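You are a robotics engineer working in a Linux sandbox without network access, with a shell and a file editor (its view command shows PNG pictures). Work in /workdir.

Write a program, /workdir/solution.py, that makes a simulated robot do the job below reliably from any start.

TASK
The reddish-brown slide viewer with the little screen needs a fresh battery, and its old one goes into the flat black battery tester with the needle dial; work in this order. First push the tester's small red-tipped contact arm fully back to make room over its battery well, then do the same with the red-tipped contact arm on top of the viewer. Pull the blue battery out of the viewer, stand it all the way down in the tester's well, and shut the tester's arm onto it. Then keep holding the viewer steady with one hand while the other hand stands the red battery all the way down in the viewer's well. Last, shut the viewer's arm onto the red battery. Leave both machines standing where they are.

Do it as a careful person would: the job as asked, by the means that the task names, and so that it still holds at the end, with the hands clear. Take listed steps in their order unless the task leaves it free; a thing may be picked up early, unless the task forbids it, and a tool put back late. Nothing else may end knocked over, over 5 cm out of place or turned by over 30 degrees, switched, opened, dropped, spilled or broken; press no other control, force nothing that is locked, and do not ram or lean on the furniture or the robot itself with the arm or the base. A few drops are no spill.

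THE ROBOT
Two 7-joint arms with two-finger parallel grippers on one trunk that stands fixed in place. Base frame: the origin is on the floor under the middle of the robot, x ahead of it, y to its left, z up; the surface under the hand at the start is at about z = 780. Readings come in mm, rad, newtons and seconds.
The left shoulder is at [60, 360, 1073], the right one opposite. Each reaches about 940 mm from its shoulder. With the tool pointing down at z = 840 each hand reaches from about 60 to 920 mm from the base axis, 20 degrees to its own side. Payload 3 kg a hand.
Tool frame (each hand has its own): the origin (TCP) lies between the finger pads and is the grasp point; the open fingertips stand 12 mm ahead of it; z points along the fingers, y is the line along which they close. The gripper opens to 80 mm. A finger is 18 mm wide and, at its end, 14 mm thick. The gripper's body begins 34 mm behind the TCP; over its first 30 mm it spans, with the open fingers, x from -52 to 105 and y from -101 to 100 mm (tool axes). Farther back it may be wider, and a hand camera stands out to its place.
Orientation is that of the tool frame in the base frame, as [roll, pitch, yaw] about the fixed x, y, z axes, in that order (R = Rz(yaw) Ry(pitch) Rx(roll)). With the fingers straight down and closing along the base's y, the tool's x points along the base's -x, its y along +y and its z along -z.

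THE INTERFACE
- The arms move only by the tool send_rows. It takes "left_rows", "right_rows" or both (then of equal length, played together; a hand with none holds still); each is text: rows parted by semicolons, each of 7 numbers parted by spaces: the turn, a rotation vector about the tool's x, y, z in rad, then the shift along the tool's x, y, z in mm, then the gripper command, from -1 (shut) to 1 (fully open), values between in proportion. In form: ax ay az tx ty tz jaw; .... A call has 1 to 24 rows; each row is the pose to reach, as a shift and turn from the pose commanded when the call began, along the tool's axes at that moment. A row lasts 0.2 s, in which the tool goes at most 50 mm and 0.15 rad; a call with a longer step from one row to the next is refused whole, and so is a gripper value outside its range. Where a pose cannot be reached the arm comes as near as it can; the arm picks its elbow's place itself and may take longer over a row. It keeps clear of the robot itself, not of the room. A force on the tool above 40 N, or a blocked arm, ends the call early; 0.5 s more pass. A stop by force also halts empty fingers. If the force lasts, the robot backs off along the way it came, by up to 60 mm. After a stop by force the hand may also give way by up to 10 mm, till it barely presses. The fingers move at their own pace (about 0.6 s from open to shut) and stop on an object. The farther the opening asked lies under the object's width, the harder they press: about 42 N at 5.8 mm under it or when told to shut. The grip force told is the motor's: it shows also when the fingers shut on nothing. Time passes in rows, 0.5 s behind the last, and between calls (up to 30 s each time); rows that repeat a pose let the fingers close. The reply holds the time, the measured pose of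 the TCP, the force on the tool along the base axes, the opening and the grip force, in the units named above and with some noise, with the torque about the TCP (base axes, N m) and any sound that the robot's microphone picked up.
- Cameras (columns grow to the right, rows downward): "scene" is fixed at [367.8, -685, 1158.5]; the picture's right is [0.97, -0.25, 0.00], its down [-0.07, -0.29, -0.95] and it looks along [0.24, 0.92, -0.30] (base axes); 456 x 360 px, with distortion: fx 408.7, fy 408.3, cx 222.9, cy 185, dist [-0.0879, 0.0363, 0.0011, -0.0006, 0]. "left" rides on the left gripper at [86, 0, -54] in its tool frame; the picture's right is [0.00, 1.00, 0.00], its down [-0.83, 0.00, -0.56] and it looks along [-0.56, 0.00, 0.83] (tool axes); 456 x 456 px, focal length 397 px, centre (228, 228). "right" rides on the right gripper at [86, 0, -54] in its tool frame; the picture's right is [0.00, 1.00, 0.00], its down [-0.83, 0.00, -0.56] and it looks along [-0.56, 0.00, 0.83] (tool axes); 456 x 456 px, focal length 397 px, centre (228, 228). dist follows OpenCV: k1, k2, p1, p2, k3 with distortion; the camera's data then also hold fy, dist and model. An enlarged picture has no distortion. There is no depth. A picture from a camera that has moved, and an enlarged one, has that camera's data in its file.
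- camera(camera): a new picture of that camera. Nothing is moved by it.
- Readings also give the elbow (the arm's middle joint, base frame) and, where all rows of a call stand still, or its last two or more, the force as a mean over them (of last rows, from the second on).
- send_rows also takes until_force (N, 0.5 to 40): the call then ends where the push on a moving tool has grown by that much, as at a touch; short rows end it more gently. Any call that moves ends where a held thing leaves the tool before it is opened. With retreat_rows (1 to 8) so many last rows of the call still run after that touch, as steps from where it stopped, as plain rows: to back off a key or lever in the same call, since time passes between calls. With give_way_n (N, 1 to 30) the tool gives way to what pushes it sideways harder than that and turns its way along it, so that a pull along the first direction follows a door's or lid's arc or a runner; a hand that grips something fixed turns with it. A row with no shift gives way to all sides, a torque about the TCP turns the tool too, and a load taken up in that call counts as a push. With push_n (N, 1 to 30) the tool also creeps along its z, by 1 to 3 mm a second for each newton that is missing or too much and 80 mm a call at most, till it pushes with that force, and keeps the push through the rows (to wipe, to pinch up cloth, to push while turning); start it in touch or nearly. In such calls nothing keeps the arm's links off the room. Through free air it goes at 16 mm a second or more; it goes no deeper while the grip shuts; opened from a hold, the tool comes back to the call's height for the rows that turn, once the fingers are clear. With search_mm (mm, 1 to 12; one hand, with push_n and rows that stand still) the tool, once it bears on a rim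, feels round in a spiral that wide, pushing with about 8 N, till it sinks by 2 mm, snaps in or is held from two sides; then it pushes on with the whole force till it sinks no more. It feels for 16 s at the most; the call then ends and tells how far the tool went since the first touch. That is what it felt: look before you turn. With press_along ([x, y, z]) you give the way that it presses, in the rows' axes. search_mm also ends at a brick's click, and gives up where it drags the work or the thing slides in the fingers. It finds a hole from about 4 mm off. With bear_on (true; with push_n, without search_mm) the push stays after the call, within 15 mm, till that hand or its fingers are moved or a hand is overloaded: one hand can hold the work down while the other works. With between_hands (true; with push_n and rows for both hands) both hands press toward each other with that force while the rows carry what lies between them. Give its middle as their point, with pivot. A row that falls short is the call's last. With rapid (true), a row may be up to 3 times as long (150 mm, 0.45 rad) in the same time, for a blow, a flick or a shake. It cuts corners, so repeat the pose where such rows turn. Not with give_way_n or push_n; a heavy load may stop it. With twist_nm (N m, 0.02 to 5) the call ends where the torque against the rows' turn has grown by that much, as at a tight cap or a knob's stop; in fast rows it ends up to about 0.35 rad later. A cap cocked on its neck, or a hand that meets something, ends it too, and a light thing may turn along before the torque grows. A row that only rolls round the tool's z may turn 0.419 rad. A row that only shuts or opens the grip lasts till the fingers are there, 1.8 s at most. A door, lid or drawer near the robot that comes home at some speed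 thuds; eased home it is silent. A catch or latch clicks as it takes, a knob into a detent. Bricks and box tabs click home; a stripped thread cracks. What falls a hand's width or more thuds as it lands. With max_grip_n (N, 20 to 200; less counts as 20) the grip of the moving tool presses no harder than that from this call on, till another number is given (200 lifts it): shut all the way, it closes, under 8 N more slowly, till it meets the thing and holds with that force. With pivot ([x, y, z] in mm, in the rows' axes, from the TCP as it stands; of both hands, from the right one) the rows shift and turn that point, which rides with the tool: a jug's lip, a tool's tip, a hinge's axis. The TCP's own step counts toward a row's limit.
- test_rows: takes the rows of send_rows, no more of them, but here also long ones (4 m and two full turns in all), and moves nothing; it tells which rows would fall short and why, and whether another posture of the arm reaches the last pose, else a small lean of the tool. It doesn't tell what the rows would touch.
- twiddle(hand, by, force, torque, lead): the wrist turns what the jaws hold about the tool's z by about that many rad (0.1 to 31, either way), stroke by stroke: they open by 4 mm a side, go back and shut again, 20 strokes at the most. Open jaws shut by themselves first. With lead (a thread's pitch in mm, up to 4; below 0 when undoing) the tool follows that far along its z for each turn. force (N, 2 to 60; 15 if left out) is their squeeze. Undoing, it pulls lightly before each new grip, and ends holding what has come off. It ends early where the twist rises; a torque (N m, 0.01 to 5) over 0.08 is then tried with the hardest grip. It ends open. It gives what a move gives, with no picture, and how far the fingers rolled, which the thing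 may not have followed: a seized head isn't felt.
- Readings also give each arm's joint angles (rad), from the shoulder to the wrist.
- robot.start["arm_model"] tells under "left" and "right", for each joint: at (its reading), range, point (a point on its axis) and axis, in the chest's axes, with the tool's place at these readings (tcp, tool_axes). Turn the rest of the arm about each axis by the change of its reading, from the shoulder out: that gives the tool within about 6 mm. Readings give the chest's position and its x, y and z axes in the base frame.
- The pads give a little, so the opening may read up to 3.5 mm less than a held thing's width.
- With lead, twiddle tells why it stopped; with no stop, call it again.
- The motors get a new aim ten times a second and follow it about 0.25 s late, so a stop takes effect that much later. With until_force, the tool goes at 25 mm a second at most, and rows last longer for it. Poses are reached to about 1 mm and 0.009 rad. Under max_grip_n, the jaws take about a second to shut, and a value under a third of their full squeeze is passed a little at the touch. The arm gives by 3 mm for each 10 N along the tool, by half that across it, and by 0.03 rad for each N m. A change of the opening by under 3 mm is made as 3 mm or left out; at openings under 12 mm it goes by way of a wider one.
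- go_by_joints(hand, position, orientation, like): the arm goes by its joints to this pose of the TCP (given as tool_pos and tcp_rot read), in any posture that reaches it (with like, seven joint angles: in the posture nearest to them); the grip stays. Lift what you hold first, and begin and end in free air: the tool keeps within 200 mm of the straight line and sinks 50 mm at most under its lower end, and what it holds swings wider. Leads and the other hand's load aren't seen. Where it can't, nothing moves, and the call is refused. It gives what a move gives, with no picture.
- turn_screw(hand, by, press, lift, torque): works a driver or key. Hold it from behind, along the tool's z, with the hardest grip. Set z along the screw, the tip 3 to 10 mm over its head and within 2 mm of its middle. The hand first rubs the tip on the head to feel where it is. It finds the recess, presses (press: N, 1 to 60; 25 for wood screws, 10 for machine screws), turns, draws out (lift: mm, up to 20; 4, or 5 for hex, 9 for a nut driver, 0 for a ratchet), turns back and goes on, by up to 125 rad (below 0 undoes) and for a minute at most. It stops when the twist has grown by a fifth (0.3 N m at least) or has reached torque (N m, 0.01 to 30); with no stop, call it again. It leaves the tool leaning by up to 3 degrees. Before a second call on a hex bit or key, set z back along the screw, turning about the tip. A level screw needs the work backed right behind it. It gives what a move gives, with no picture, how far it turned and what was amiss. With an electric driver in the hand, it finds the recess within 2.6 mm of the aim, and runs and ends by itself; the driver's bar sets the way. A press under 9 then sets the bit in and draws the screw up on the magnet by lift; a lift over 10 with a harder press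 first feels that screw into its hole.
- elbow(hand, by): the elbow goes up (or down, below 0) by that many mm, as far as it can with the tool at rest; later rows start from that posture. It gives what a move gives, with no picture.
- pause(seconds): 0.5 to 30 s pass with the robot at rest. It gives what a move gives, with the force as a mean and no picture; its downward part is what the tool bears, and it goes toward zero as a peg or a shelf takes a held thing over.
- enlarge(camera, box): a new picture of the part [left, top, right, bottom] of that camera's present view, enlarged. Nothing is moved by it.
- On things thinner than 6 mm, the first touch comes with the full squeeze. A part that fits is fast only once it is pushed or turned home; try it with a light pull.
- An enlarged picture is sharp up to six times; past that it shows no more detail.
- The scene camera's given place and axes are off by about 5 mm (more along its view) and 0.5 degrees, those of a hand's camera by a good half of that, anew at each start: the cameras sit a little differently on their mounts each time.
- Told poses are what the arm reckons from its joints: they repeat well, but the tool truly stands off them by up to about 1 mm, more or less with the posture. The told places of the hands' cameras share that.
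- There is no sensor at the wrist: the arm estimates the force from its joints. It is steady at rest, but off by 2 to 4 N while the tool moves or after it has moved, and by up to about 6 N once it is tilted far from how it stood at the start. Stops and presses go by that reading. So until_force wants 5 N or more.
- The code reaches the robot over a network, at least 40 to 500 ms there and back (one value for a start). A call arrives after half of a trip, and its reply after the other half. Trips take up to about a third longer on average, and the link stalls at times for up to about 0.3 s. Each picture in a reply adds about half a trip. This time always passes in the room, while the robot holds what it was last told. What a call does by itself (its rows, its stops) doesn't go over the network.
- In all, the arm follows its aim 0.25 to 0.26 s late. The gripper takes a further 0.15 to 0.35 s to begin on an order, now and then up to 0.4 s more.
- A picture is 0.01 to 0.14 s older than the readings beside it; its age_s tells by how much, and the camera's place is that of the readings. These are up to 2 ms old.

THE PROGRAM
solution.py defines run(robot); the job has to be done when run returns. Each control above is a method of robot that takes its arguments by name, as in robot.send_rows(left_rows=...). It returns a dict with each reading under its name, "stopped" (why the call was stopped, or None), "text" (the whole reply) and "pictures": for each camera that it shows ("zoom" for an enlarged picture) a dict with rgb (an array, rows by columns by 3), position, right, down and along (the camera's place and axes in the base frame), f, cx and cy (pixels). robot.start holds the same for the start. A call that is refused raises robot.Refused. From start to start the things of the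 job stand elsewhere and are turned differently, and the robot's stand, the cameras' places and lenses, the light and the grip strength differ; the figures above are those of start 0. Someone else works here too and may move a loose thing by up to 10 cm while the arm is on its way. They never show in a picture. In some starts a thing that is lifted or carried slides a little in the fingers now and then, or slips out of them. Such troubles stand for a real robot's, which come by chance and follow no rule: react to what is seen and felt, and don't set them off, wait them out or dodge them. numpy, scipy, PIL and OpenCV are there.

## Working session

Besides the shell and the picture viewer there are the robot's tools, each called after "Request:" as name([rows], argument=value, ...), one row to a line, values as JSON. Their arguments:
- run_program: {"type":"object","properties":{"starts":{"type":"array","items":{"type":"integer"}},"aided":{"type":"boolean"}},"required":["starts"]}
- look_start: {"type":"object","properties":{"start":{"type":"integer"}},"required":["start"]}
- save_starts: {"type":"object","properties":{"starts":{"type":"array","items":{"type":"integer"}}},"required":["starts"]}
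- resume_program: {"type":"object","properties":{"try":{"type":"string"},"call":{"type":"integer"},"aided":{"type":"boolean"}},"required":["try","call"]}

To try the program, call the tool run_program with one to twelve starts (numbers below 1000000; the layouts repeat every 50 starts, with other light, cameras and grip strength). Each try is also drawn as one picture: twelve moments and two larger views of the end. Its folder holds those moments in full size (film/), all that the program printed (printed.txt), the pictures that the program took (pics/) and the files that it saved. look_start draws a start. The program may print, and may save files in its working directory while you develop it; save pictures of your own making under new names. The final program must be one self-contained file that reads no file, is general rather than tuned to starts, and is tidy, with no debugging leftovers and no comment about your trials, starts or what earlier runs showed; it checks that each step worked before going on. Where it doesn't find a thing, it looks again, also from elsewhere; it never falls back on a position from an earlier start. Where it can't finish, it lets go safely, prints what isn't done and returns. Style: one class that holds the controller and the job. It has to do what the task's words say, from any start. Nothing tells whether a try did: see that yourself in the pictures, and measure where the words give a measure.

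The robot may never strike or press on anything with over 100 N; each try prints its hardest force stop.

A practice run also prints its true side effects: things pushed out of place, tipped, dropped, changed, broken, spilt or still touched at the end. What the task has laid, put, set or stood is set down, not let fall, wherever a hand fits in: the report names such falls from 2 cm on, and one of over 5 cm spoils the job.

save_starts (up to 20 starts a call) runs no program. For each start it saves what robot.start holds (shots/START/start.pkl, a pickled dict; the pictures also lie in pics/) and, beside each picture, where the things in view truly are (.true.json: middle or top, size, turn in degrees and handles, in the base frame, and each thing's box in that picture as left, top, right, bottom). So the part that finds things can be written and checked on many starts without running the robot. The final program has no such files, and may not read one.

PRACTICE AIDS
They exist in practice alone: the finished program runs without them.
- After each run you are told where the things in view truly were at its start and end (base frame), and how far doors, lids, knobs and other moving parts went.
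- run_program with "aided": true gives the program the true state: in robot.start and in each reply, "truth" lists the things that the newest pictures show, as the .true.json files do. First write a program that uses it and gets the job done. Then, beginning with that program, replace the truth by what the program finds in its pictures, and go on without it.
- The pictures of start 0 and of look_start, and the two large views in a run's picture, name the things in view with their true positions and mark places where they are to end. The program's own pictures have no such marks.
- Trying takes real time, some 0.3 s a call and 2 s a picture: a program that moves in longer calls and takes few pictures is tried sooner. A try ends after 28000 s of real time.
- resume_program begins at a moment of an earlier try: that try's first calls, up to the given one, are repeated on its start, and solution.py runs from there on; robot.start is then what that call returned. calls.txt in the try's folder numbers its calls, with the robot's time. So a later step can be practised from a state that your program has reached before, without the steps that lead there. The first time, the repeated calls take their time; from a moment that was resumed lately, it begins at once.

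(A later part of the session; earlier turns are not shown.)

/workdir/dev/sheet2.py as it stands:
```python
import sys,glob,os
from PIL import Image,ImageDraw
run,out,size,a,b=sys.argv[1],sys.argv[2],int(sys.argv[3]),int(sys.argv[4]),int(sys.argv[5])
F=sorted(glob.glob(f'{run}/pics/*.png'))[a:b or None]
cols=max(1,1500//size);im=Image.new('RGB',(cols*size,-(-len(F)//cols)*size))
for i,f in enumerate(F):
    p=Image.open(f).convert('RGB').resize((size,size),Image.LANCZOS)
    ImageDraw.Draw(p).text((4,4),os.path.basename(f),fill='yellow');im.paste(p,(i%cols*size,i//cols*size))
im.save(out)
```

View /tmp/a.png

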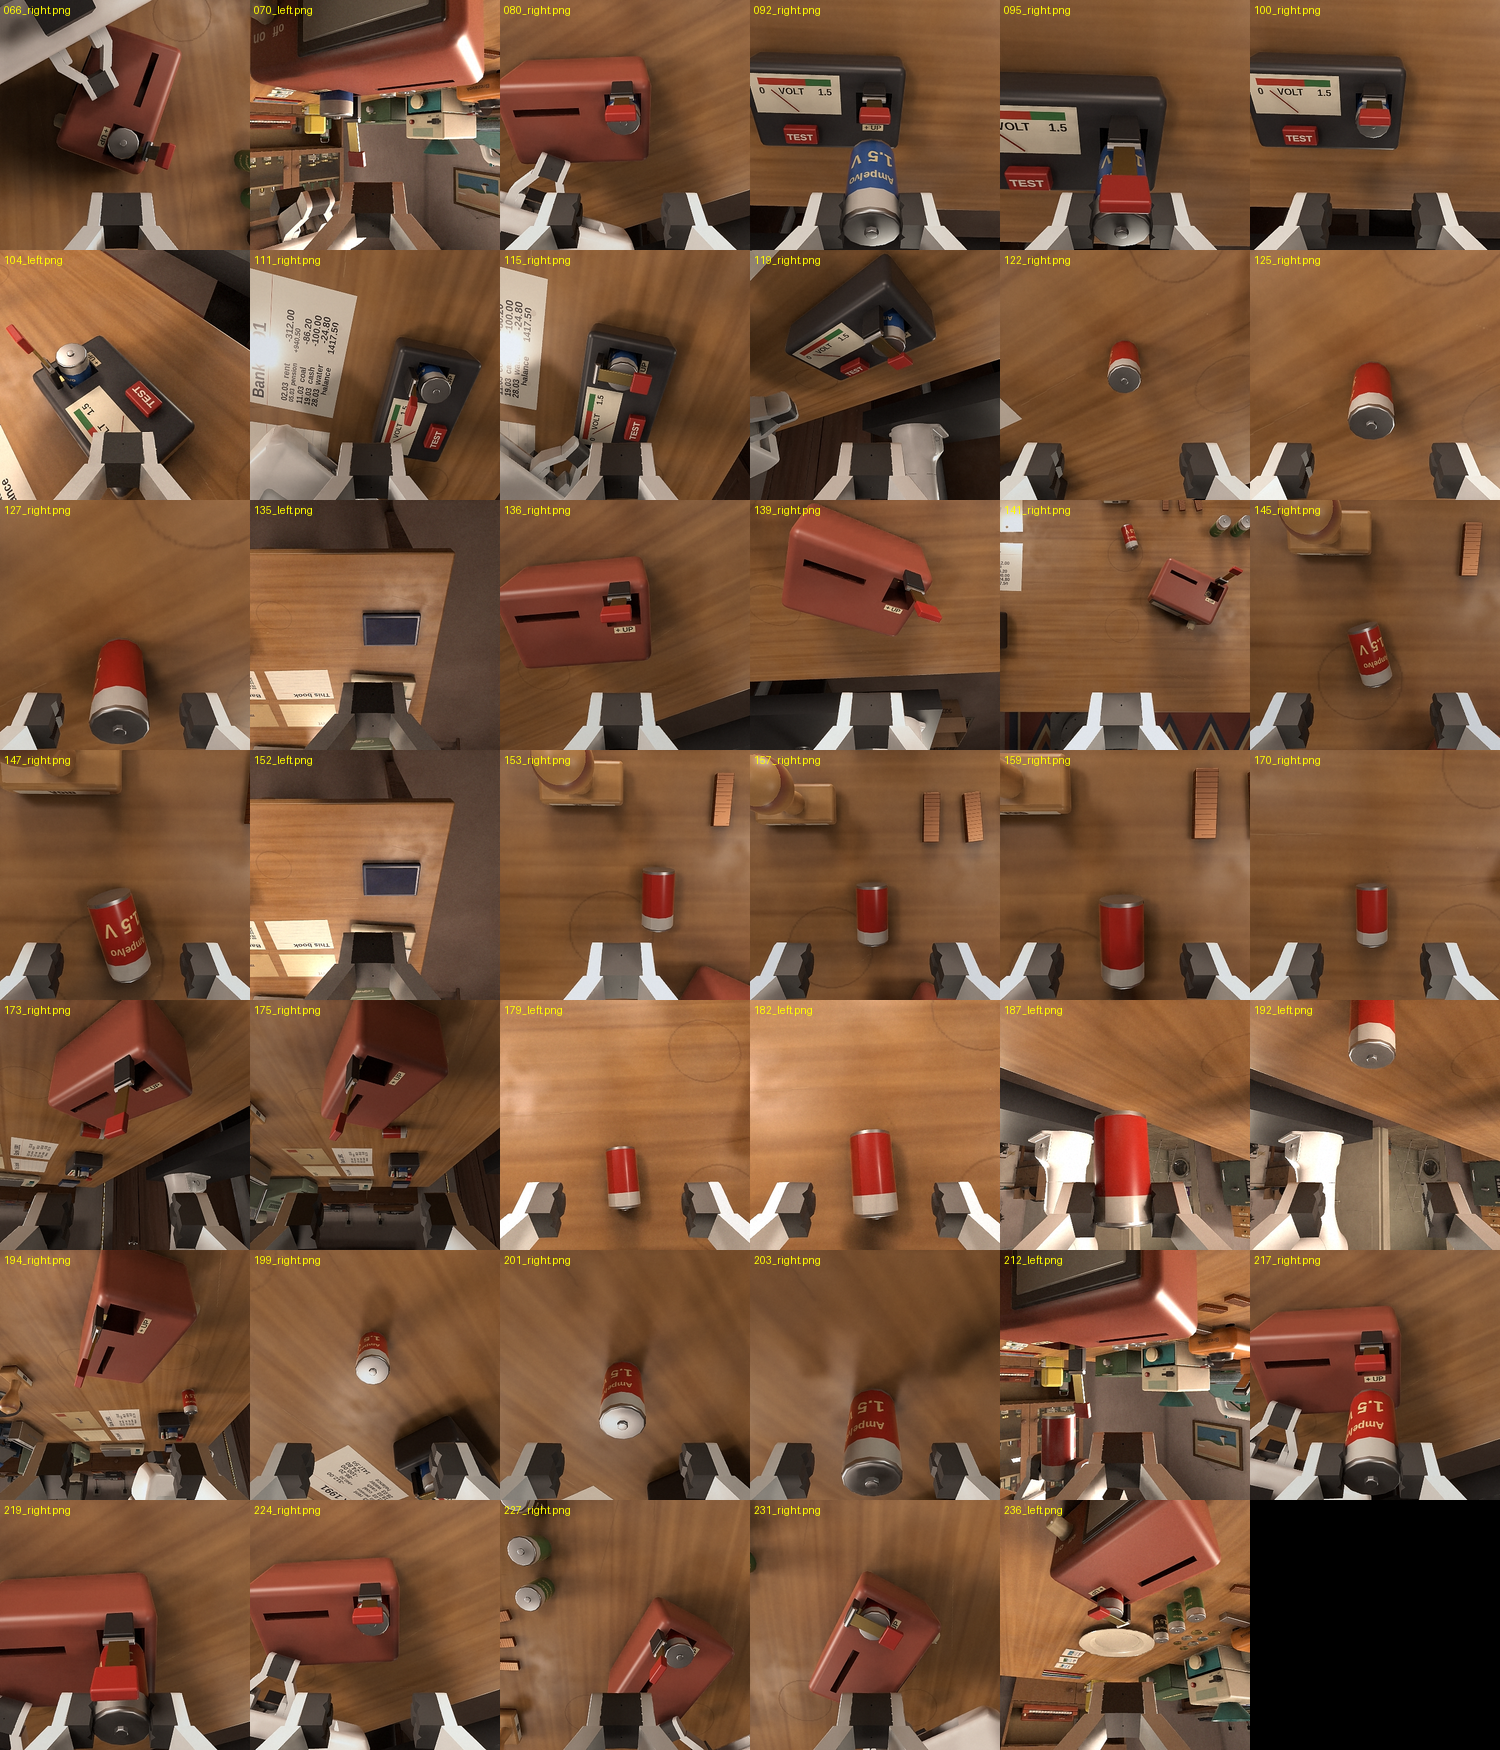

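```bash
cd /workdir; python3 dev/sheet2.py runs/037_start424 /tmp/a.png 214 20 0; python3 dev/sheet2.py runs/037_start428 /tmp/b.png 214 26 0; python3 dev/sheet2.py runs/037_start422 /tmp/c.png 214 24 0; python3 dev/sheet2.py runs/037_start426 /tmp/d.png 214 28 0; sed -n 125,160p runs/037_start402/calls.txt | cut -c1-200
```

```text
125 261.1 s send_rows
126 262.5 s go_by_joints
127 262.9 s camera
128 266.3 s send_rows
129 266.7 s camera
130 269.3 s send_rows
131 271.4 s send_rows
132 273.7 s send_rows
133 276.1 s go_by_joints
134 277.3 s go_by_joints
135 282.9 s send_rows
136 284.4 s send_rows
137 286.6 s send_rows
138 287.0 s camera
139 290.2 s go_by_joints
140 291.5 s go_by_joints
141 291.9 s camera
142 293.8 s go_by_joints
143 294.1 s camera
144 296.4 s send_rows
145 298.7 s go_by_joints
146 301.7 s go_by_joints
147 302.0 s camera
148 306.2 s send_rows
149 306.6 s camera
150 309.1 s send_rows
151 311.1 s send_rows
152 313.4 s send_rows
153 317.9 s go_by_joints
154 318.3 s camera
155 324.5 s send_rows
156 325.9 s send_rows
157 328.2 s send_rows
158 328.6 s camera
159 330.1 s go_by_joints
160 330.5 s camera
```

View /tmp/a.png

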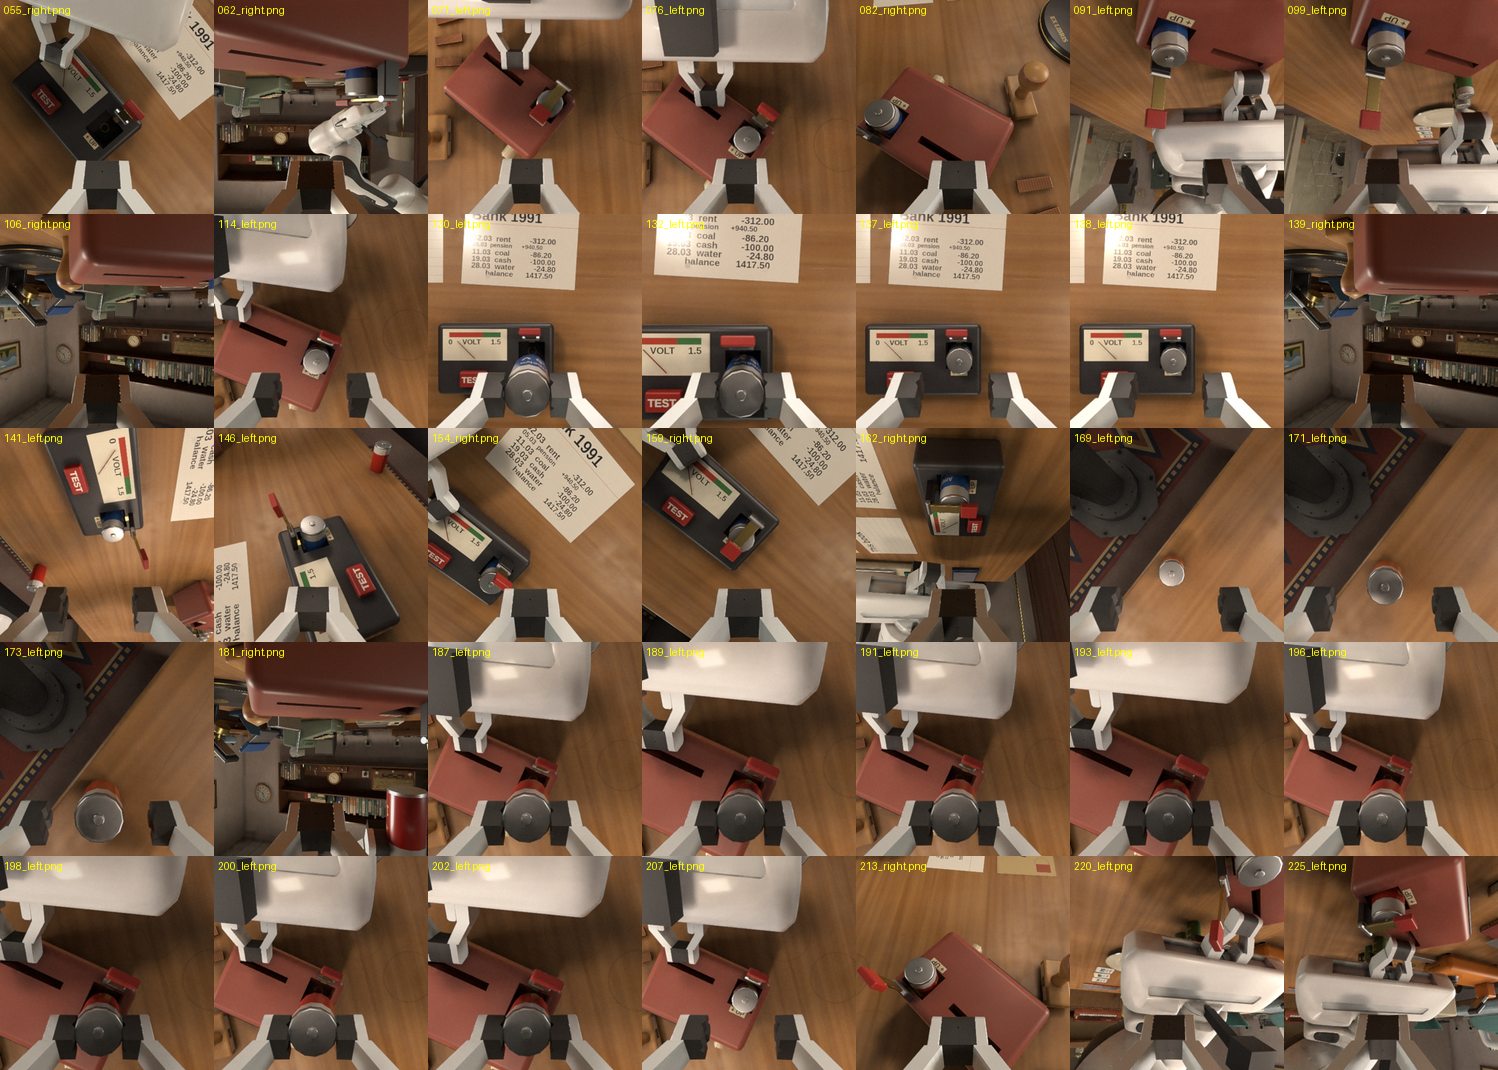

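View /tmp/b.png

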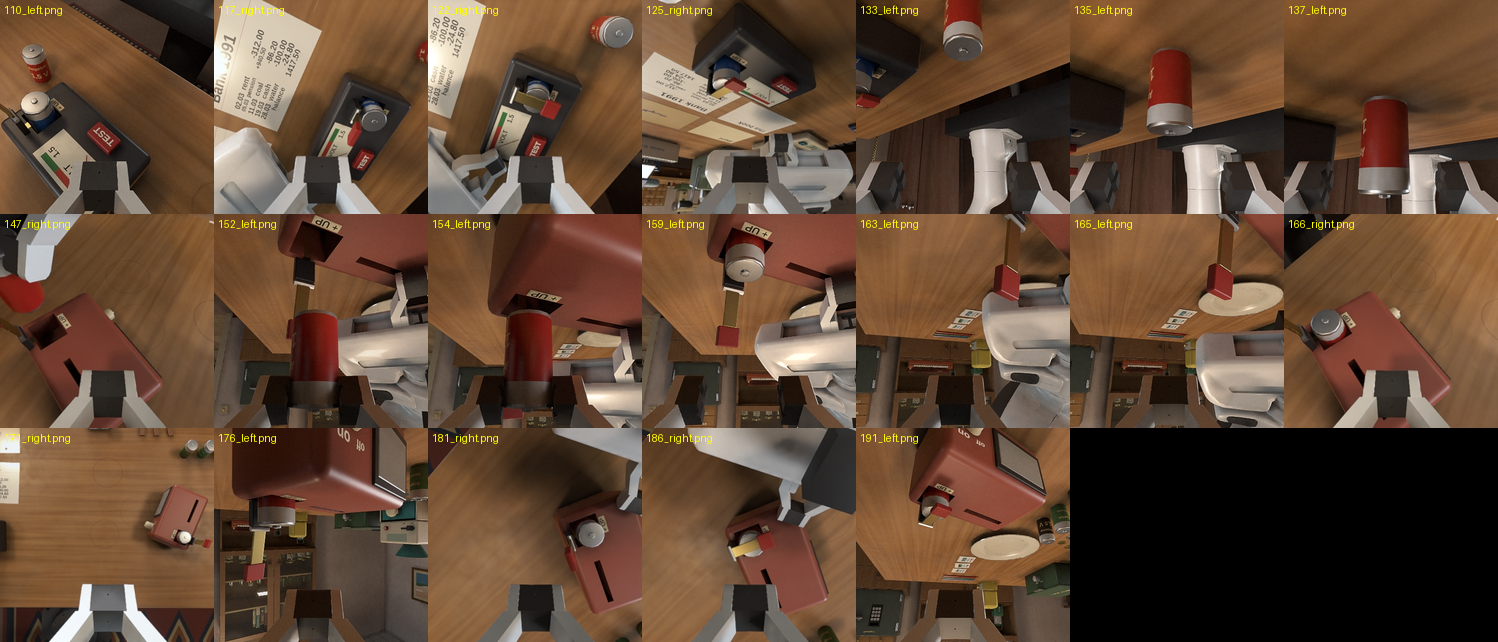

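View /tmp/c.png

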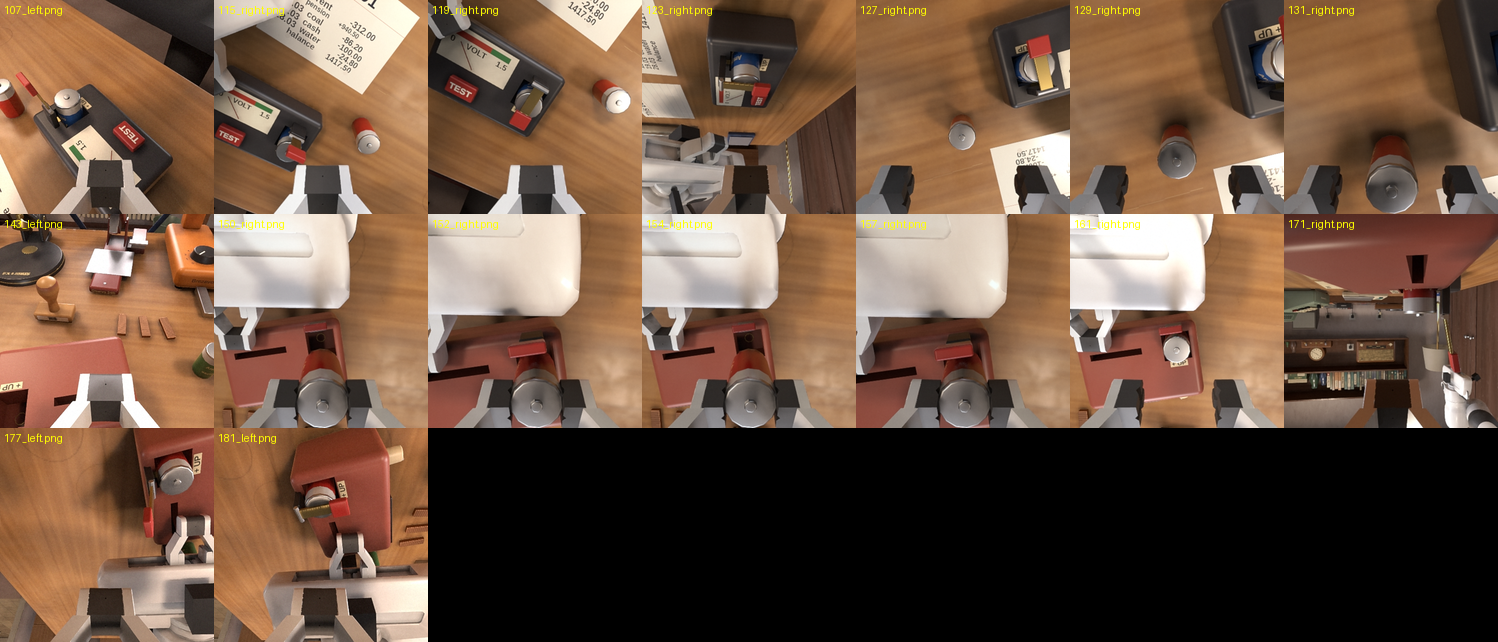

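View /tmp/d.png

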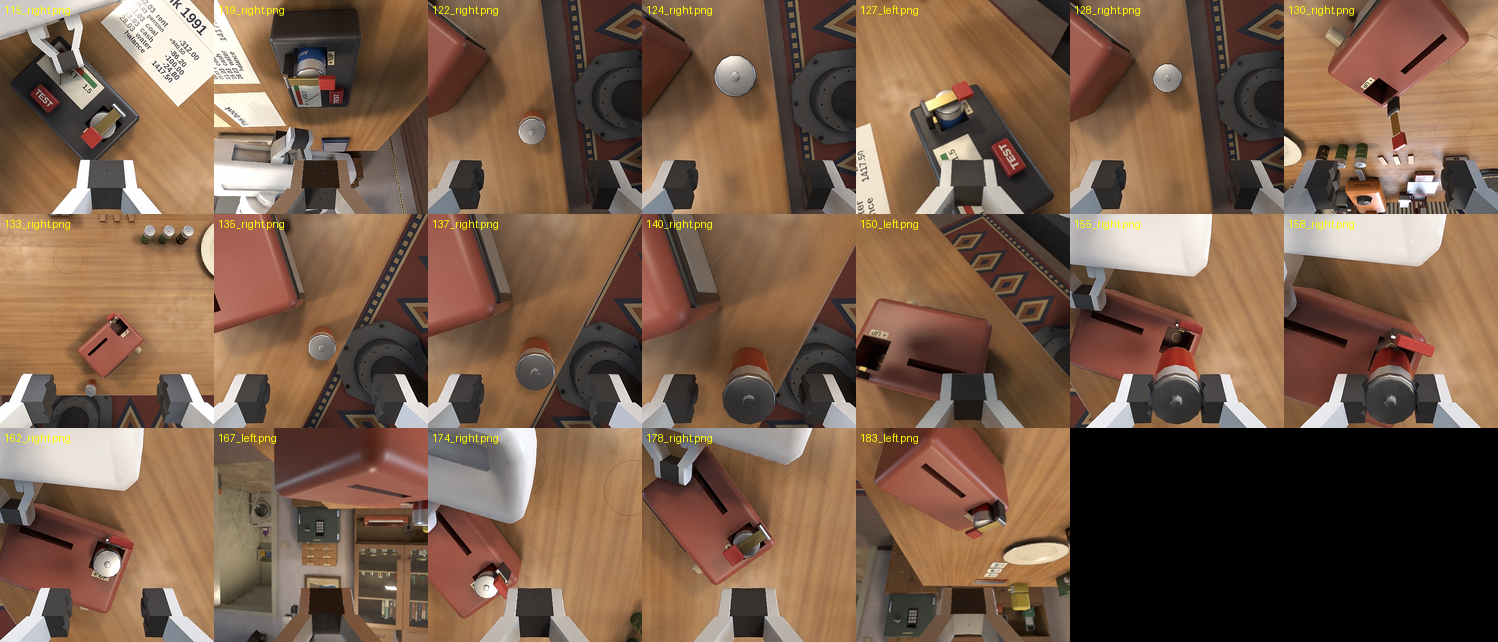

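```bash
cd /workdir; ls src; wc -l src/*; sed -n 1,480p solution.py
```

```text
00_head.py
10_kin.py
20_plan.py
30_move.py
40_see.py
50_look.py
60_job.py
90_run.py
  224 src/00_head.py
  157 src/10_kin.py
  182 src/20_plan.py
  178 src/30_move.py
  248 src/40_see.py
  122 src/50_look.py
  211 src/60_job.py
    4 src/90_run.py
 1326 total
"""Move a slide viewer's old battery into a battery tester and give the viewer a fresh one.

Lengths are in mm, angles in rad. Each machine has a frame of its own: the origin is on the table
under the middle of its well, X runs along the hinge of its contact arm, away from its body, and Y
points to the post that carries the arm.
"""
import cv2
import numpy as np
from scipy.ndimage import gaussian_filter1d
from scipy.spatial.transform import Rotation

UP = np.array([0.0, 0.0, 1.0])
HANDS = ("left", "right")
OTHER = {"left": "right", "right": "left"}
SIDE = {"left": 1, "right": -1}
TABLE = 780.0

# The machines in their own frames: boxes round body and control, heights of the top and of the well's floor.
BODY = {"tester": ((-105, -45, 0), (25, 35, 40)), "viewer": ((-105, -60, 0), (23, 25, 75))}
CONTROL = {"tester": ((-83, -39, 40), (-41, -11, 52)), "viewer": ((-20, -88, 16), (20, -60, 56))}
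TOP = {"tester": 40.0, "viewer": 75.0}
FLOOR = {"tester": 15.0, "viewer": 45.0}

# The contact arms; places on them are given in the axes of arm_axes, from the hinge.
POST_Y = 20.4
ARM_SHUT, ARM_OPEN = np.radians(1.8), np.radians(100)
TIP_NEAR, TIP_FAR = 28.0, 41.5
TIP_CORNERS = np.array([(x, y, z) for x in (-8, 8) for y in (28, 41) for z in (-0.4, 3.8)])
ARM_SURFACE = np.array([(x, y, 5) for x in range(-8, 9) for y in np.linspace(TIP_NEAR, TIP_FAR, 14)]
                       + [(x, y, 2) for x in (-5, 0, 5) for y in range(8, 28, 3)])

# The batteries; heights count from the foot.
CELL_RADIUS, CELL_LENGTH = 13.0, 50.0
LABEL_FOOT, LABEL_HEAD, CAP = 1.55, 35.6, 47.3
LABEL_RADIUS, CAP_RADIUS = 12.8, 12.2

# The hands, and how they take a battery: grips are (lean, spin) as in attitude.
FINGER_END = np.array([(x, y, 12.0) for x in (-9, 9) for y in (-14, 14)])
CAMERA_PLACE, CAMERA_TILT = np.array([86.0, 0.0, -54.0]), 0.598
HOLD_FORCE = 16.0
CELL_GAP = 38.0
GRIP_HEIGHT = 45.5
GRIPS = np.array([(lean, spin) for lean in (0.03, 0.15, 0.3, 0.45, 0.6) for spin in (np.pi, 0)])
# Grips from which a battery that stands on its head can be laid down.
TIPPING_GRIPS = np.array([(0.68, 0), (1.12, np.pi)])
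# For a lying battery: ranges of (skew, lean, half turns of spin, height on it, cost), and how many to draw from each.
LYING_GRIPS = [((-0.5, 0.86, 1, 43, 0), (0.5, 0.92, 1, 43, 0), 100),
               ((-0.5, 0.4, 0, 40, 12), (0.5, 0.5, 0, 40, 12), 100),
               ((-1.6, -0.9, 0, 25, 50), (1.6, 0.9, 1, 25, 50), 600)]
NUDGES = [(0, 0, 0), (0, 1.3, 0), (0, -1.3, 0), (1.3, 0, 0), (-1.3, 0, 0), (0, 2.6, 0), (0, -2.6, 0)]

# A tint weighs the red, green and blue of a picture; marks are rectangles a little above a machine's top.
BRIGHT, SILVER = np.full(3, 1 / 3), np.array([-0.7, 0, 1])
TINT = {"red": np.array([1.0, -1, 0]), "blue": np.array([-1.0, 0, 1])}
VIVID = {"red": 0.4, "blue": 0.25}
PAINT = {"tester": -BRIGHT, "viewer": np.array([1.0, -2, 1])}
WELL_MARKS = [((-14.5, -14.5), (14.5, 14.5), 0, -BRIGHT), ((-9.1, -21.3), (9.1, -15), 0.35, BRIGHT)]
MARKS = {"tester": WELL_MARKS + [((-96.7, -5.7), (-26.8, 28.4), 0.3, BRIGHT),
                                 ((-89.5, 19.4), (-33.8, 24.8), 0.3, -BRIGHT)],
         "viewer": WELL_MARKS + [((-91, -3.3), (-35.9, 3.3), 0, -BRIGHT)]}
GRID = 2.5
UNSEEN = dict(shown=0, share=0.0)
# Ranges of bearings in a machine's frame from which its contact arm is looked at.
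ALL_ROUND = (0, 2 * np.pi)
ARM_SECTORS = [ALL_ROUND, (-0.6, 0.6), (2.5, 3.7), (-2.5, -0.6), (0.6, 2.5), ALL_ROUND]
# Places (camera, x, y) from above which the whole table is searched.
LOOKOUTS = [("right", 590, -190), ("left", 590, 140), ("right", 440, -330), ("left", 440, 260), ("right", 450, -30),
            ("right", 700, -300), ("left", 700, 30), ("right", 540, -500), ("left", 600, 400)]


def about_z(angle):
    return Rotation.from_euler("z", angle).as_matrix()


def attitude(heading, lean, spin):
    """Tool axes, fingers down, wrist leaning toward heading; spin 0 puts the camera on that side."""
    angles = np.stack(np.broadcast_arrays(heading, np.pi + lean, np.pi + spin), -1)
    return Rotation.from_euler("ZYZ", angles.reshape(-1, 3)).as_matrix().reshape(angles.shape[:-1] + (3, 3))


def combinations(*values):
    """Every combination of the given values, one a row."""
    return np.stack(np.meshgrid(*values, indexing="ij"), -1).reshape(-1, len(values))


def grip_offset(turns):
    """From the TCP to the foot of a standing battery held by its head; a leaning hand stands back a little."""
    forward = turns[..., 2] * [1, 1, 0]
    return 8 * forward - GRIP_HEIGHT * UP


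def from_above(places):
    """For each place a path that comes straight down on it."""
    return places[:, None] + np.outer([85, 40, 0], UP)


def hinge(name):
    return np.array([0.0, POST_Y, FLOOR[name] + CELL_LENGTH])


def arm_axes(angle):
    """Rows: along the hinge, along the contact arm, and the way it opens (machine frame)."""
    return np.array([[1, 0, 0], [0, -np.cos(angle), np.sin(angle)], [0, np.sin(angle), np.cos(angle)]])


def ball_gaps(centres, radii, others, other_radii):
    """Least gap between each set of balls in centres (..., n, 3) and all the other balls."""
    middle = others.reshape(-1, 3).mean(0)
    a, b = (centres - middle).astype("f4"), (others.reshape(-1, 3) - middle).astype("f4")
    squares = a.reshape(-1, 3) @ (-2 * b.T)
    squares += (b * b).sum(1)
    squares += (a * a).sum(-1).reshape(-1, 1)
    spans = np.sqrt(np.maximum(squares, 0, out=squares), out=squares)
    spans -= np.resize(other_radii, len(b)).astype("f4")
    return (spans.min(1).reshape(a.shape[:-1]) - radii).min(-1)


def cheapest(ways):
    return sorted(ways, key=lambda way: way["cost"])


def favour(ways, others):
    """The ways, of which those are made dear that share their hand and grip with none of the others."""
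    shared = {(way["hand"], *way["grip"]) for way in others}
    return [dict(way, cost=way["cost"] + 40 * ((way["hand"], *way["grip"]) not in shared)) for way in ways]


def divided(corners, counts):
    """Points that divide each side of a line through the corners into so many parts."""
    sides = [np.linspace(a, b, count, endpoint=False) for a, b, count in zip(corners, corners[1:], counts)]
    return np.vstack(sides + [corners[-1]])


def strokes(corners, tint, spacing=None):
    """A line through the corners as strokes (start, end, tint); the tint is stronger on their left."""
    if spacing:
        corners = divided(corners, np.ceil(np.linalg.norm(np.diff(corners, axis=0), axis=1) / spacing).astype(int))
    return np.stack([corners[:-1], corners[1:], np.tile(tint, (len(corners) - 1, 1))], 1)


def placed(figure, origin, axes):
    return np.concatenate([origin + figure[:, :2] @ axes.T, figure[:, 2:]], 1)


def top_figure(name, spacing):
    """The outlines of the marks on a machine's top, in its own frame."""
    return np.vstack([strokes([(a, b, z), (c, b, z), (c, d, z), (a, d, z), (a, b, z)] + TOP[name] * UP, tint, spacing)
                      for (a, b), (c, d), z, tint in MARKS[name]])


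def cell_axes(pose):
    """A battery's pose is (x, y, z of its middle, heading, tilt); the third of these axes points to its head."""
    return Rotation.from_euler("ZY", pose[3:]).as_matrix()


def cell_pose(foot, axis):
    return np.r_[foot + axis * CELL_LENGTH / 2, np.arctan2(axis[1], axis[0]), np.arccos(np.clip(axis[2], -1, 1))]


def cell_ends(pose):
    """A battery's foot and the direction to its head."""
    axis = cell_axes(pose)[:, 2]
    return pose[:3] - axis * CELL_LENGTH / 2, axis


def lies(pose):
    return abs(np.cos(pose[4])) < 0.5


def upended(pose):
    return np.r_[pose[:4], np.pi - pose[4]]


def rest_height(tilt):
    """How high a battery's middle is above what it rests on."""
    return CELL_RADIUS * np.abs(np.sin(tilt)) + CELL_LENGTH / 2 * np.abs(np.cos(tilt))


def cell_figure(colour, pose, eye):
    """The outlines of a battery's label, silver head and, where that shows, silver base as seen from eye."""
    axes, foot = cell_axes(pose), cell_ends(pose)[0]
    x, y, z = (eye - foot) @ axes
    half = np.arccos(min(CELL_RADIUS / np.hypot(x, y), 0.99))
    far = 2 * np.pi - half if z > CAP else -half

    def line(corners, counts, tint):
        angle, height = divided(corners, counts).T
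        angle, radius = angle + np.arctan2(y, x), np.interp(height, (LABEL_HEAD, CAP), (LABEL_RADIUS, CAP_RADIUS))
        return strokes(np.c_[radius * np.cos(angle), radius * np.sin(angle), height], tint)

    label = [(-half, LABEL_FOOT), (half, LABEL_FOOT), (half, LABEL_HEAD), (-half, LABEL_HEAD), (-half, LABEL_FOOT)]
    head = [(half, LABEL_HEAD), (half, CAP), (far, CAP), (far, LABEL_HEAD)]
    base = [(2 * np.pi - half if z < 0 else half, 0), (half, 0)]
    lines = [line(label, (14, 10, 14, 10), TINT[colour]), line(head, (3, 14, 3), SILVER), line(base, (14,), SILVER)]
    return placed(np.vstack(lines), foot, axes)


def sample(image, pixels):
    maps = pixels.reshape(-1, pixels.shape[-2], 2).astype("f4")
    colours = cv2.remap(image, maps, None, cv2.INTER_LINEAR, borderMode=cv2.BORDER_REPLICATE)
    return colours.reshape(pixels.shape[:-1] + (3,))


def across(ends):
    """Middles of strokes in a picture, and the directions to their left."""
    way = ends[..., 1, :] - ends[..., 0, :]
    return ends.mean(-2), way[..., ::-1] * [1, -1] / (np.linalg.norm(way, axis=-1, keepdims=True) + 1e-9)


def solve(misfits, trust, values, prior, spread, tolerance):
    """Robust least squares: values within about spread of prior at which the misfits, in pixels, vanish."""
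    for _ in range(5):
        now = misfits(values)
        slopes = np.stack([(misfits(values + 1e-3 * step) - now) * 1e3 for step in np.diag(spread)])
        weighted = slopes * trust / (1 + (now / tolerance) ** 2) ** 2
        pull = weighted @ now + (values - prior) / np.maximum(spread, 1e-6)
        values = values - spread * np.linalg.solve(weighted @ slopes.T + np.eye(len(values)), pull)
    return values


def trusted(fit, shown, share=0.55):
    return fit["shown"] >= shown and fit["share"] >= share


class BatterySwap:
    """The controller of both arms and the job that they do.

    A way is a plan for one hand: fixed tool axes (turn), TCP places (path), the posture at its start, the balls
    that the arm fills along it, and a cost. A carried battery is kept as its foot and axis in the tool frame.
    """

    def __init__(self, robot):
        self.robot = robot
        self.state = robot.start
        self.random = np.random.default_rng(1)
        self.chain = {hand: self.read_chain(hand) for hand in HANDS}
        self.aim = {hand: self.tool(hand) for hand in HANDS}
        self.jaw = {hand: 1.0 for hand in HANDS}
        self.rest = {hand: self.reach(hand, np.array([[380, 470 * SIDE[hand], 1080]]),
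                                      attitude([np.pi], 0, 0))[0][0] for hand in HANDS}
        self.mount = {hand: np.zeros(6) for hand in HANDS}
        self.machine = {}
        self.angle = {"tester": 0.0, "viewer": ARM_SHUT}
        self.loaded = {"tester": None, "viewer": "blue"}
        self.loose = {}
        self.carried = {hand: None for hand in HANDS}
        self.holding = None

    # ---------------------------------------------------------------- kinematics

    def read_chain(self, hand):
        model = self.state["arm_model"][hand]
        axes, origin = np.array(self.state["chest axes"]), np.array(self.state["chest position"])
        axis = np.array(model["axis"]) @ axes
        axis /= np.linalg.norm(axis, axis=1, keepdims=True)
        limits = np.array(model["range"]) + [0.16, -0.16]
        limits[3, 0] = 0.62
        return dict(at=np.array(model["at"]), low=limits[:, 0], high=limits[:, 1], axis=axis,
                    cross=np.cross(np.eye(3), axis[:, None]), point=np.array(model["point"]) @ axes + origin,
                    tcp=np.array(model["tcp"]) @ axes + origin,
                    tool=Rotation.from_matrix((np.array(model["tool_axes"]) @ axes).T).as_matrix())

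    def forward(self, hand, joints):
        """Points and axes of the joints, the TCP and the tool axes for postures (n, 7)."""
        chain = self.chain[hand]
        turn, shift, points, axes = np.eye(3)[None], np.zeros((len(joints), 3)), [], []
        for j, cross in enumerate(chain["cross"]):
            points.append(turn @ chain["point"][j] + shift)
            angle = (joints[:, j] - chain["at"][j])[:, None, None]
            turn = turn @ (np.eye(3) + np.sin(angle) * cross + (1 - np.cos(angle)) * (cross @ cross))
            axes.append(turn @ chain["axis"][j])
            shift = points[-1] - turn @ chain["point"][j]
        return np.stack(points, 1), np.stack(axes, 1), turn @ chain["tcp"] + shift, turn @ chain["tool"]

    def reach(self, hand, places, turns, joints=None, variety=0.0):
        """Postures for n tool poses, and which of the poses they attain; variety scatters elbow and wrist."""
        chain = self.chain[hand]
        if joints is None:
            way = places - chain["point"][0]
            joints = np.tile([0, 0.4, 0, 1.7, 0, 1.0, 0], (len(places), 1))
            joints[:, 0] = -SIDE[hand] * np.arctan2(way[:, 1], way[:, 0])
            swivel, roll = variety * self.random.normal(size=(2, len(places)))
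            joints += np.outer(swivel, [-0.8, 0, 1, 0, 0, 0, 0]) + np.outer(roll, [0, 0, 0, 0, 2, 0, 0])
            _, axes, _, tool = self.forward(hand, joints)
            rest = tool.transpose(0, 2, 1) @ turns
            roll = np.arctan2(rest[:, 1, 0] - rest[:, 0, 1], rest[:, 0, 0] + rest[:, 1, 1])
            middle = (chain["low"][6] + chain["high"][6]) / 2
            roll *= np.sum(axes[:, 6] * tool[:, :, 2], 1)
            joints[:, 6] = (roll - middle + np.pi) % (2 * np.pi) + middle - np.pi
        joints, busy = np.clip(joints, chain["low"], chain["high"]), np.arange(len(places))
        for _ in range(25):
            if not len(busy):
                break
            points, axes, tcp, tool = self.forward(hand, joints[busy])
            twist = Rotation.from_matrix(turns[busy] @ tool.transpose(0, 2, 1)).as_rotvec()
            error = np.hstack([(places[busy] - tcp) / 300, twist])
            motion = np.concatenate([np.cross(axes, tcp[:, None] - points) / 300, axes], 2)
            step = motion @ np.linalg.solve(motion.transpose(0, 2, 1) @ motion + 0.002 * np.eye(6), error[..., None])
            step = step[..., 0] * np.minimum(1, 0.4 / (np.abs(step).max(1) + 1e-9))
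            short = np.abs(error).max(1) > 0.002
            busy = busy[short]
            joints[busy] = np.clip(joints[busy] + step[short], chain["low"], chain["high"])
        return joints, ~np.isin(np.arange(len(places)), busy)

    # ---------------------------------------------------------------- clearances

    def balls(self, hand, joints, gap=0.0, load=None):
        """Balls that cover the arm at postures (n, 7); the first eight are the fingers and their load."""
        side = SIDE[hand]
        finger = ((7, 3, 11), (12, -14, 12), (16, -27, 12))
        parts = [(0, k * (gap / 2 + y), z, r) for k in (-1, 1) for y, z, r in finger]
        parts += [(*(load[0] + load[1] * along), 16) if load else (0, 0, 0, 5) for along in (12, 36)]
        parts += [(x, y, -42, 9) for x in (-11, 11) for y in np.linspace(-92, 92, 12)]
        parts += [(0, y, z, 24) for y in np.linspace(-80, 80, 7) for z in (-59, -84)]
        parts += [(-40, y, z, 14) for y in (-6, 6) for z in (-55, -74)]
        parts += [(45, 0, -84, 12), (65, 0, -75, 12), (92, 0, -64, 26)]
        parts += [(0, side * 64, -130, 31), (0, -side * 76, -114, 26)]
        parts += [(0, 0, z, r) for z, r in ((-125, 47), (-160, 50), (-200, 52), (-245, 52))]
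        parts = np.array(parts, float)
        points, axes, tcp, tool = self.forward(hand, joints)
        shoulder, upper, elbow, wrist = points[:, 0], points[:, 2], points[:, 3], points[:, 4]
        along, aside = side * axes[:, 4], -side * axes[:, 5]
        links = [(wrist + along * a + aside * b, r) for a, b, r in (
            (0, 0, 62), (0, 45, 62), (0, 92, 60), (70, 80, 48), (130, 65, 48), (190, 35, 55), (250, 0, 62),
            (310, 0, 65), (370, 0, 65))]
        links += [(elbow + axes[:, 3] * k, 66) for k in (-50, 50)]
        links += [(shoulder + (upper - shoulder) * k, 70) for k in (0.3, 0.6, 0.9)]
        centres = np.concatenate([parts[:, :3] @ tool.transpose(0, 2, 1) + tcp[:, None],
                                  np.stack([centre for centre, _ in links], 1)], 1)
        return centres, np.r_[parts[:, 3], [radius for _, radius in links]]

    def present_balls(self, hand, joints=None):
        joints = self.joints(hand)[None] if joints is None else joints
        return self.balls(hand, joints, self.state[hand + "_gripper_width"], self.carried[hand])

    def frame(self, name):
        return self.machine[name][:3], about_z(self.machine[name][3])

    def boxes(self):
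        """What stands on the table, as (owner, part, origin, axes, low corner, high corner)."""
        found = []
        for name in self.machine:
            origin, axes = self.frame(name)
            pivot = hinge(name)
            parts = {"body": BODY[name], "control": CONTROL[name], "post": ((-9, 17, 0), (9, 24, pivot[2] + 4))}
            if self.loaded[name]:
                parts["cell"] = ((-13, -13, 0), (13, 13, pivot[2]))
            found += [(name, part, origin, axes, *corners) for part, corners in parts.items()]
            found.append((name, "arm", origin + axes @ pivot, axes @ arm_axes(self.angle[name]).T,
                          (-8, 0, 0), (8, TIP_FAR, 6)))
        return found + [(colour, "cell", pose[:3], cell_axes(pose), (-15, -15, -25), (15, 15, 27))
                        for colour, pose in self.loose.items()]

    def hand_boxes(self, hand):
        """The hand's fingers and their load, in the same form."""
        (tcp, turn), half = self.tool(hand), self.state[hand + "_gripper_width"] / 2
        found = [(hand, "finger", tcp, turn, (-10, y - 7, -25), (10, y + 7, 13)) for y in (-half - 8, half + 8)]
        if self.carried[hand]:
            foot, axis = np.array(self.carried[hand]) @ turn.T
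            axes = cell_axes(cell_pose(foot, axis))
            found.append((hand, "cell", tcp + foot, axes, (-13, -13, 0), (13, 13, CELL_LENGTH)))
        return found

    def room_gaps(self, centres, radii, touched=lambda owner, part: False):
        """Least gap to the room for each set of balls; the fingers may meet the parts that touched names.

        The back and the ends of the table count as higher, for the other things that stand there.
        """
        crowded = np.interp(centres[..., 0] + radii / 2, [770, 785, 850, 860, 920, 960], [0, 55, 55, 85, 85, 260])
        crowded = np.maximum(crowded, np.interp(np.abs(centres[..., 1]), [400, 440], [0, 35]))
        gaps = centres[..., 2] - TABLE - crowded
        if touched("table", "top"):
            gaps[..., :8] = np.inf
        gaps = np.minimum(gaps, np.hypot(centres[..., 0], centres[..., 1]) - 130)
        for owner, part, origin, axes, low, high in self.boxes():
            first = 8 if touched(owner, part) else 0
            local = (centres[..., first:, :] - origin) @ axes
            outside = np.linalg.norm(local - np.clip(local, low, high), axis=-1)
            gaps[..., first:] = np.minimum(gaps[..., first:], outside)
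        return (gaps - radii).min(-1)

    # ---------------------------------------------------------------- planning

    def feasible(self, hand, turns, paths, costs, touched, variety, gap=0.0, **notes):
        """The ways (fixed tool axes, a path that starts in free air) that the hand can follow, cheapest first."""
        keep, joints, postures, balls = np.arange(len(turns)), None, [], []
        rooms = np.full(len(turns), np.inf)
        for k in range(paths.shape[1]):
            joints, good = self.reach(hand, paths[keep, k], turns[keep], joints, variety)
            centres, radii = self.balls(hand, joints, gap)
            rooms = np.minimum(rooms, self.room_gaps(centres, radii, touched))
            good &= rooms > 2
            postures, balls = [p[good] for p in postures + [joints]], [b[good] for b in balls + [centres]]
            keep, joints, rooms = keep[good], joints[good], rooms[good]
        chain = self.chain[hand]
        slack = np.min([np.minimum(p - chain["low"], chain["high"] - p).min(1) for p in postures], 0)
        costs = (costs[keep] + 0.5 * np.maximum(12 - rooms, 0) + 25 * np.maximum(0.2 - slack, 0)
                 + 2 * joints[:, 2] ** 2 + joints[:, 4] ** 2)
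        return [dict(hand=hand, turn=turns[keep[i]], path=paths[keep[i]], joints=postures[0][i], cost=costs[i],
                     balls=np.stack([b[i] for b in balls]), radii=radii,
                     **{key: values[keep[i]] for key, values in notes.items()}) for i in np.argsort(costs)]

    def nearby(self, ways):
        """The ways, made dearer by how far their arm has to go to reach them."""
        return [dict(way, cost=way["cost"] + np.abs(way["joints"] - self.joints(way["hand"])).sum()) for way in ways]

    def ways_to_hold(self, name, hand, effort):
        """Ways to press the shut fingertips on a free patch of the machine's top; a well tilted hand is steadiest."""
        origin, axes = self.frame(name)
        low, high = np.array(BODY[name], float)[:, :2]
        spots = np.clip(self.random.uniform(low, high, (3000 * effort, 2)), low + 11, high - 11)
        slot = (name == "viewer") & (np.abs(spots[:, 1]) < 8)
        spots = spots[~slot & ((spots[:, 0] < -35) | (spots[:, 1] < -35))]
        heading, lean = self.random.uniform((0, 0.15), (2 * np.pi, 1.35), (len(spots), 2)).T
        turns = attitude(heading, lean, self.random.choice([0, np.pi], len(spots)))
        edge = 12 * turns[:, :, 2] - 9 * turns[:, :, 0] * np.sign(turns[:, 2:, 0])
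        places = origin + np.c_[spots, np.full(len(spots), TOP[name])] @ axes.T - edge
        costs = np.interp(lean, (0.8, 0.98, 1.35), (10, 2, 4)) + 0.06 * np.abs(spots - (low + high) / 2).sum(1)
        ways = self.feasible(hand, turns, np.stack([places + 50 * UP, places], 1), costs,
                             lambda owner, part: (owner, part) == (name, "body"), 0.2 * effort ** 0.7)
        return [dict(way, name=name) for way in ways]

    def push_place(self, name, turn, angle, anchor, spot, opening):
        """TCP at which the shut fingertips meet the arm, their anchor over spot (all in the machine frame)."""
        axes = arm_axes(angle)
        away = axes[2] * (-1 if opening else 1)
        place = hinge(name) + np.r_[spot, 0] @ axes - anchor
        surface = ARM_SURFACE * [1, 1, 0 if opening else 1] + [0, 0, 0.5]
        starts, way = (hinge(name) + surface @ axes - place) @ turn, away @ turn + 1e-9
        bounds = (np.array([[-9, -14, -12], [9, 14, 12]])[:, None] - starts) / way
        enter, leave = bounds.min(0).max(1), bounds.max(0).min(1)
        return place - away * enter[enter < leave].min()

    def opening_path(self, name, turn):
        """TCP places that bring a fingertip corner under the arm's tip and carry it back to its stop."""
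        corners = FINGER_END @ turn.T
        anchor = corners[np.argmax(corners[:, 1] + corners[:, 2])]
        outward = -turn[:, 2] * [1, 1, 0] / np.hypot(*turn[:2, 2])
        bearing = np.degrees(np.arctan2(outward[0], -outward[1]))
        offset = np.interp(abs(bearing), [0, 20, 45, 70, 90], [14, 9, 6.5, 4.5, 3])
        sweep = []
        for angle in np.linspace(self.angle[name], ARM_OPEN + 0.06, 10):
            deeper = 3 * np.clip(angle / 0.4, 0, 1)
            spot = (np.sign(bearing) * (offset - deeper), 36 - deeper)
            sweep.append(self.push_place(name, turn, angle, anchor, spot, True))
        entry = sweep[0] - 6 * arm_axes(self.angle[name])[2]
        entry[2] = max(entry[2], TOP[name] + 3 - corners[:, 2].min())
        aside = entry + 14 * outward
        return np.array([aside + 65 * UP - 15 * turn[:, 2], aside, entry] + sweep[1:])

    def shutting_path(self, name, turn):
        """TCP places that bring the fingertips behind the arm and carry it down onto the battery."""
        corners = FINGER_END @ turn.T
        weights = np.exp(-(corners[:, 1] + corners[:, 2]) / 4)
        anchor = weights @ corners / weights.sum()
        sweep = [self.push_place(name, turn, angle, anchor, (0, 32 + 3 * np.cos(angle)), False)
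                 for angle in np.linspace(self.angle[name], ARM_SHUT, 10)]
        behind = sweep[0] + 7 * arm_axes(self.angle[name])[2]
        return np.array([behind + 50 * UP, behind + 20 * UP, behind] + sweep[1:])

    def ways_to_swing(self, name, opening, effort):
        """Ways for either hand to push the contact arm open or shut."""
        origin, axes = self.frame(name)
        leans = (0.45, 1.05) if opening else (0.03, 0.7)
        bearing, lean = self.random.uniform((-2.1, leans[0]), (2.1, leans[1]), (100 * effort, 2)).T
        spin = self.random.choice([0, np.pi], len(lean))
        local = attitude(bearing - np.pi / 2, lean, spin)
        make = self.opening_path if opening else self.shutting_path
        paths = origin + np.array([make(name, turn) for turn in local]) @ axes.T
        costs = 4 * (spin == 0) + 8 * np.abs(lean - (0.7 if opening else 0.25))
        return [way for hand in HANDS for way in self.feasible(
            hand, axes @ local, paths[:, [0, 1, 2, 5, 8, 11]], costs,
            lambda owner, part: owner == name and part != "control", 0.15 * effort ** 0.7)]

    def ways_at_well(self, name, effort):
        """Ways to have the fingers round the head of a battery that stands in the well; the carried one, if any."""
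        origin, axes = self.frame(name)
        carrier, grips = self.carrier(), GRIPS
        if carrier:
            foot, axis = self.carried[carrier]
```

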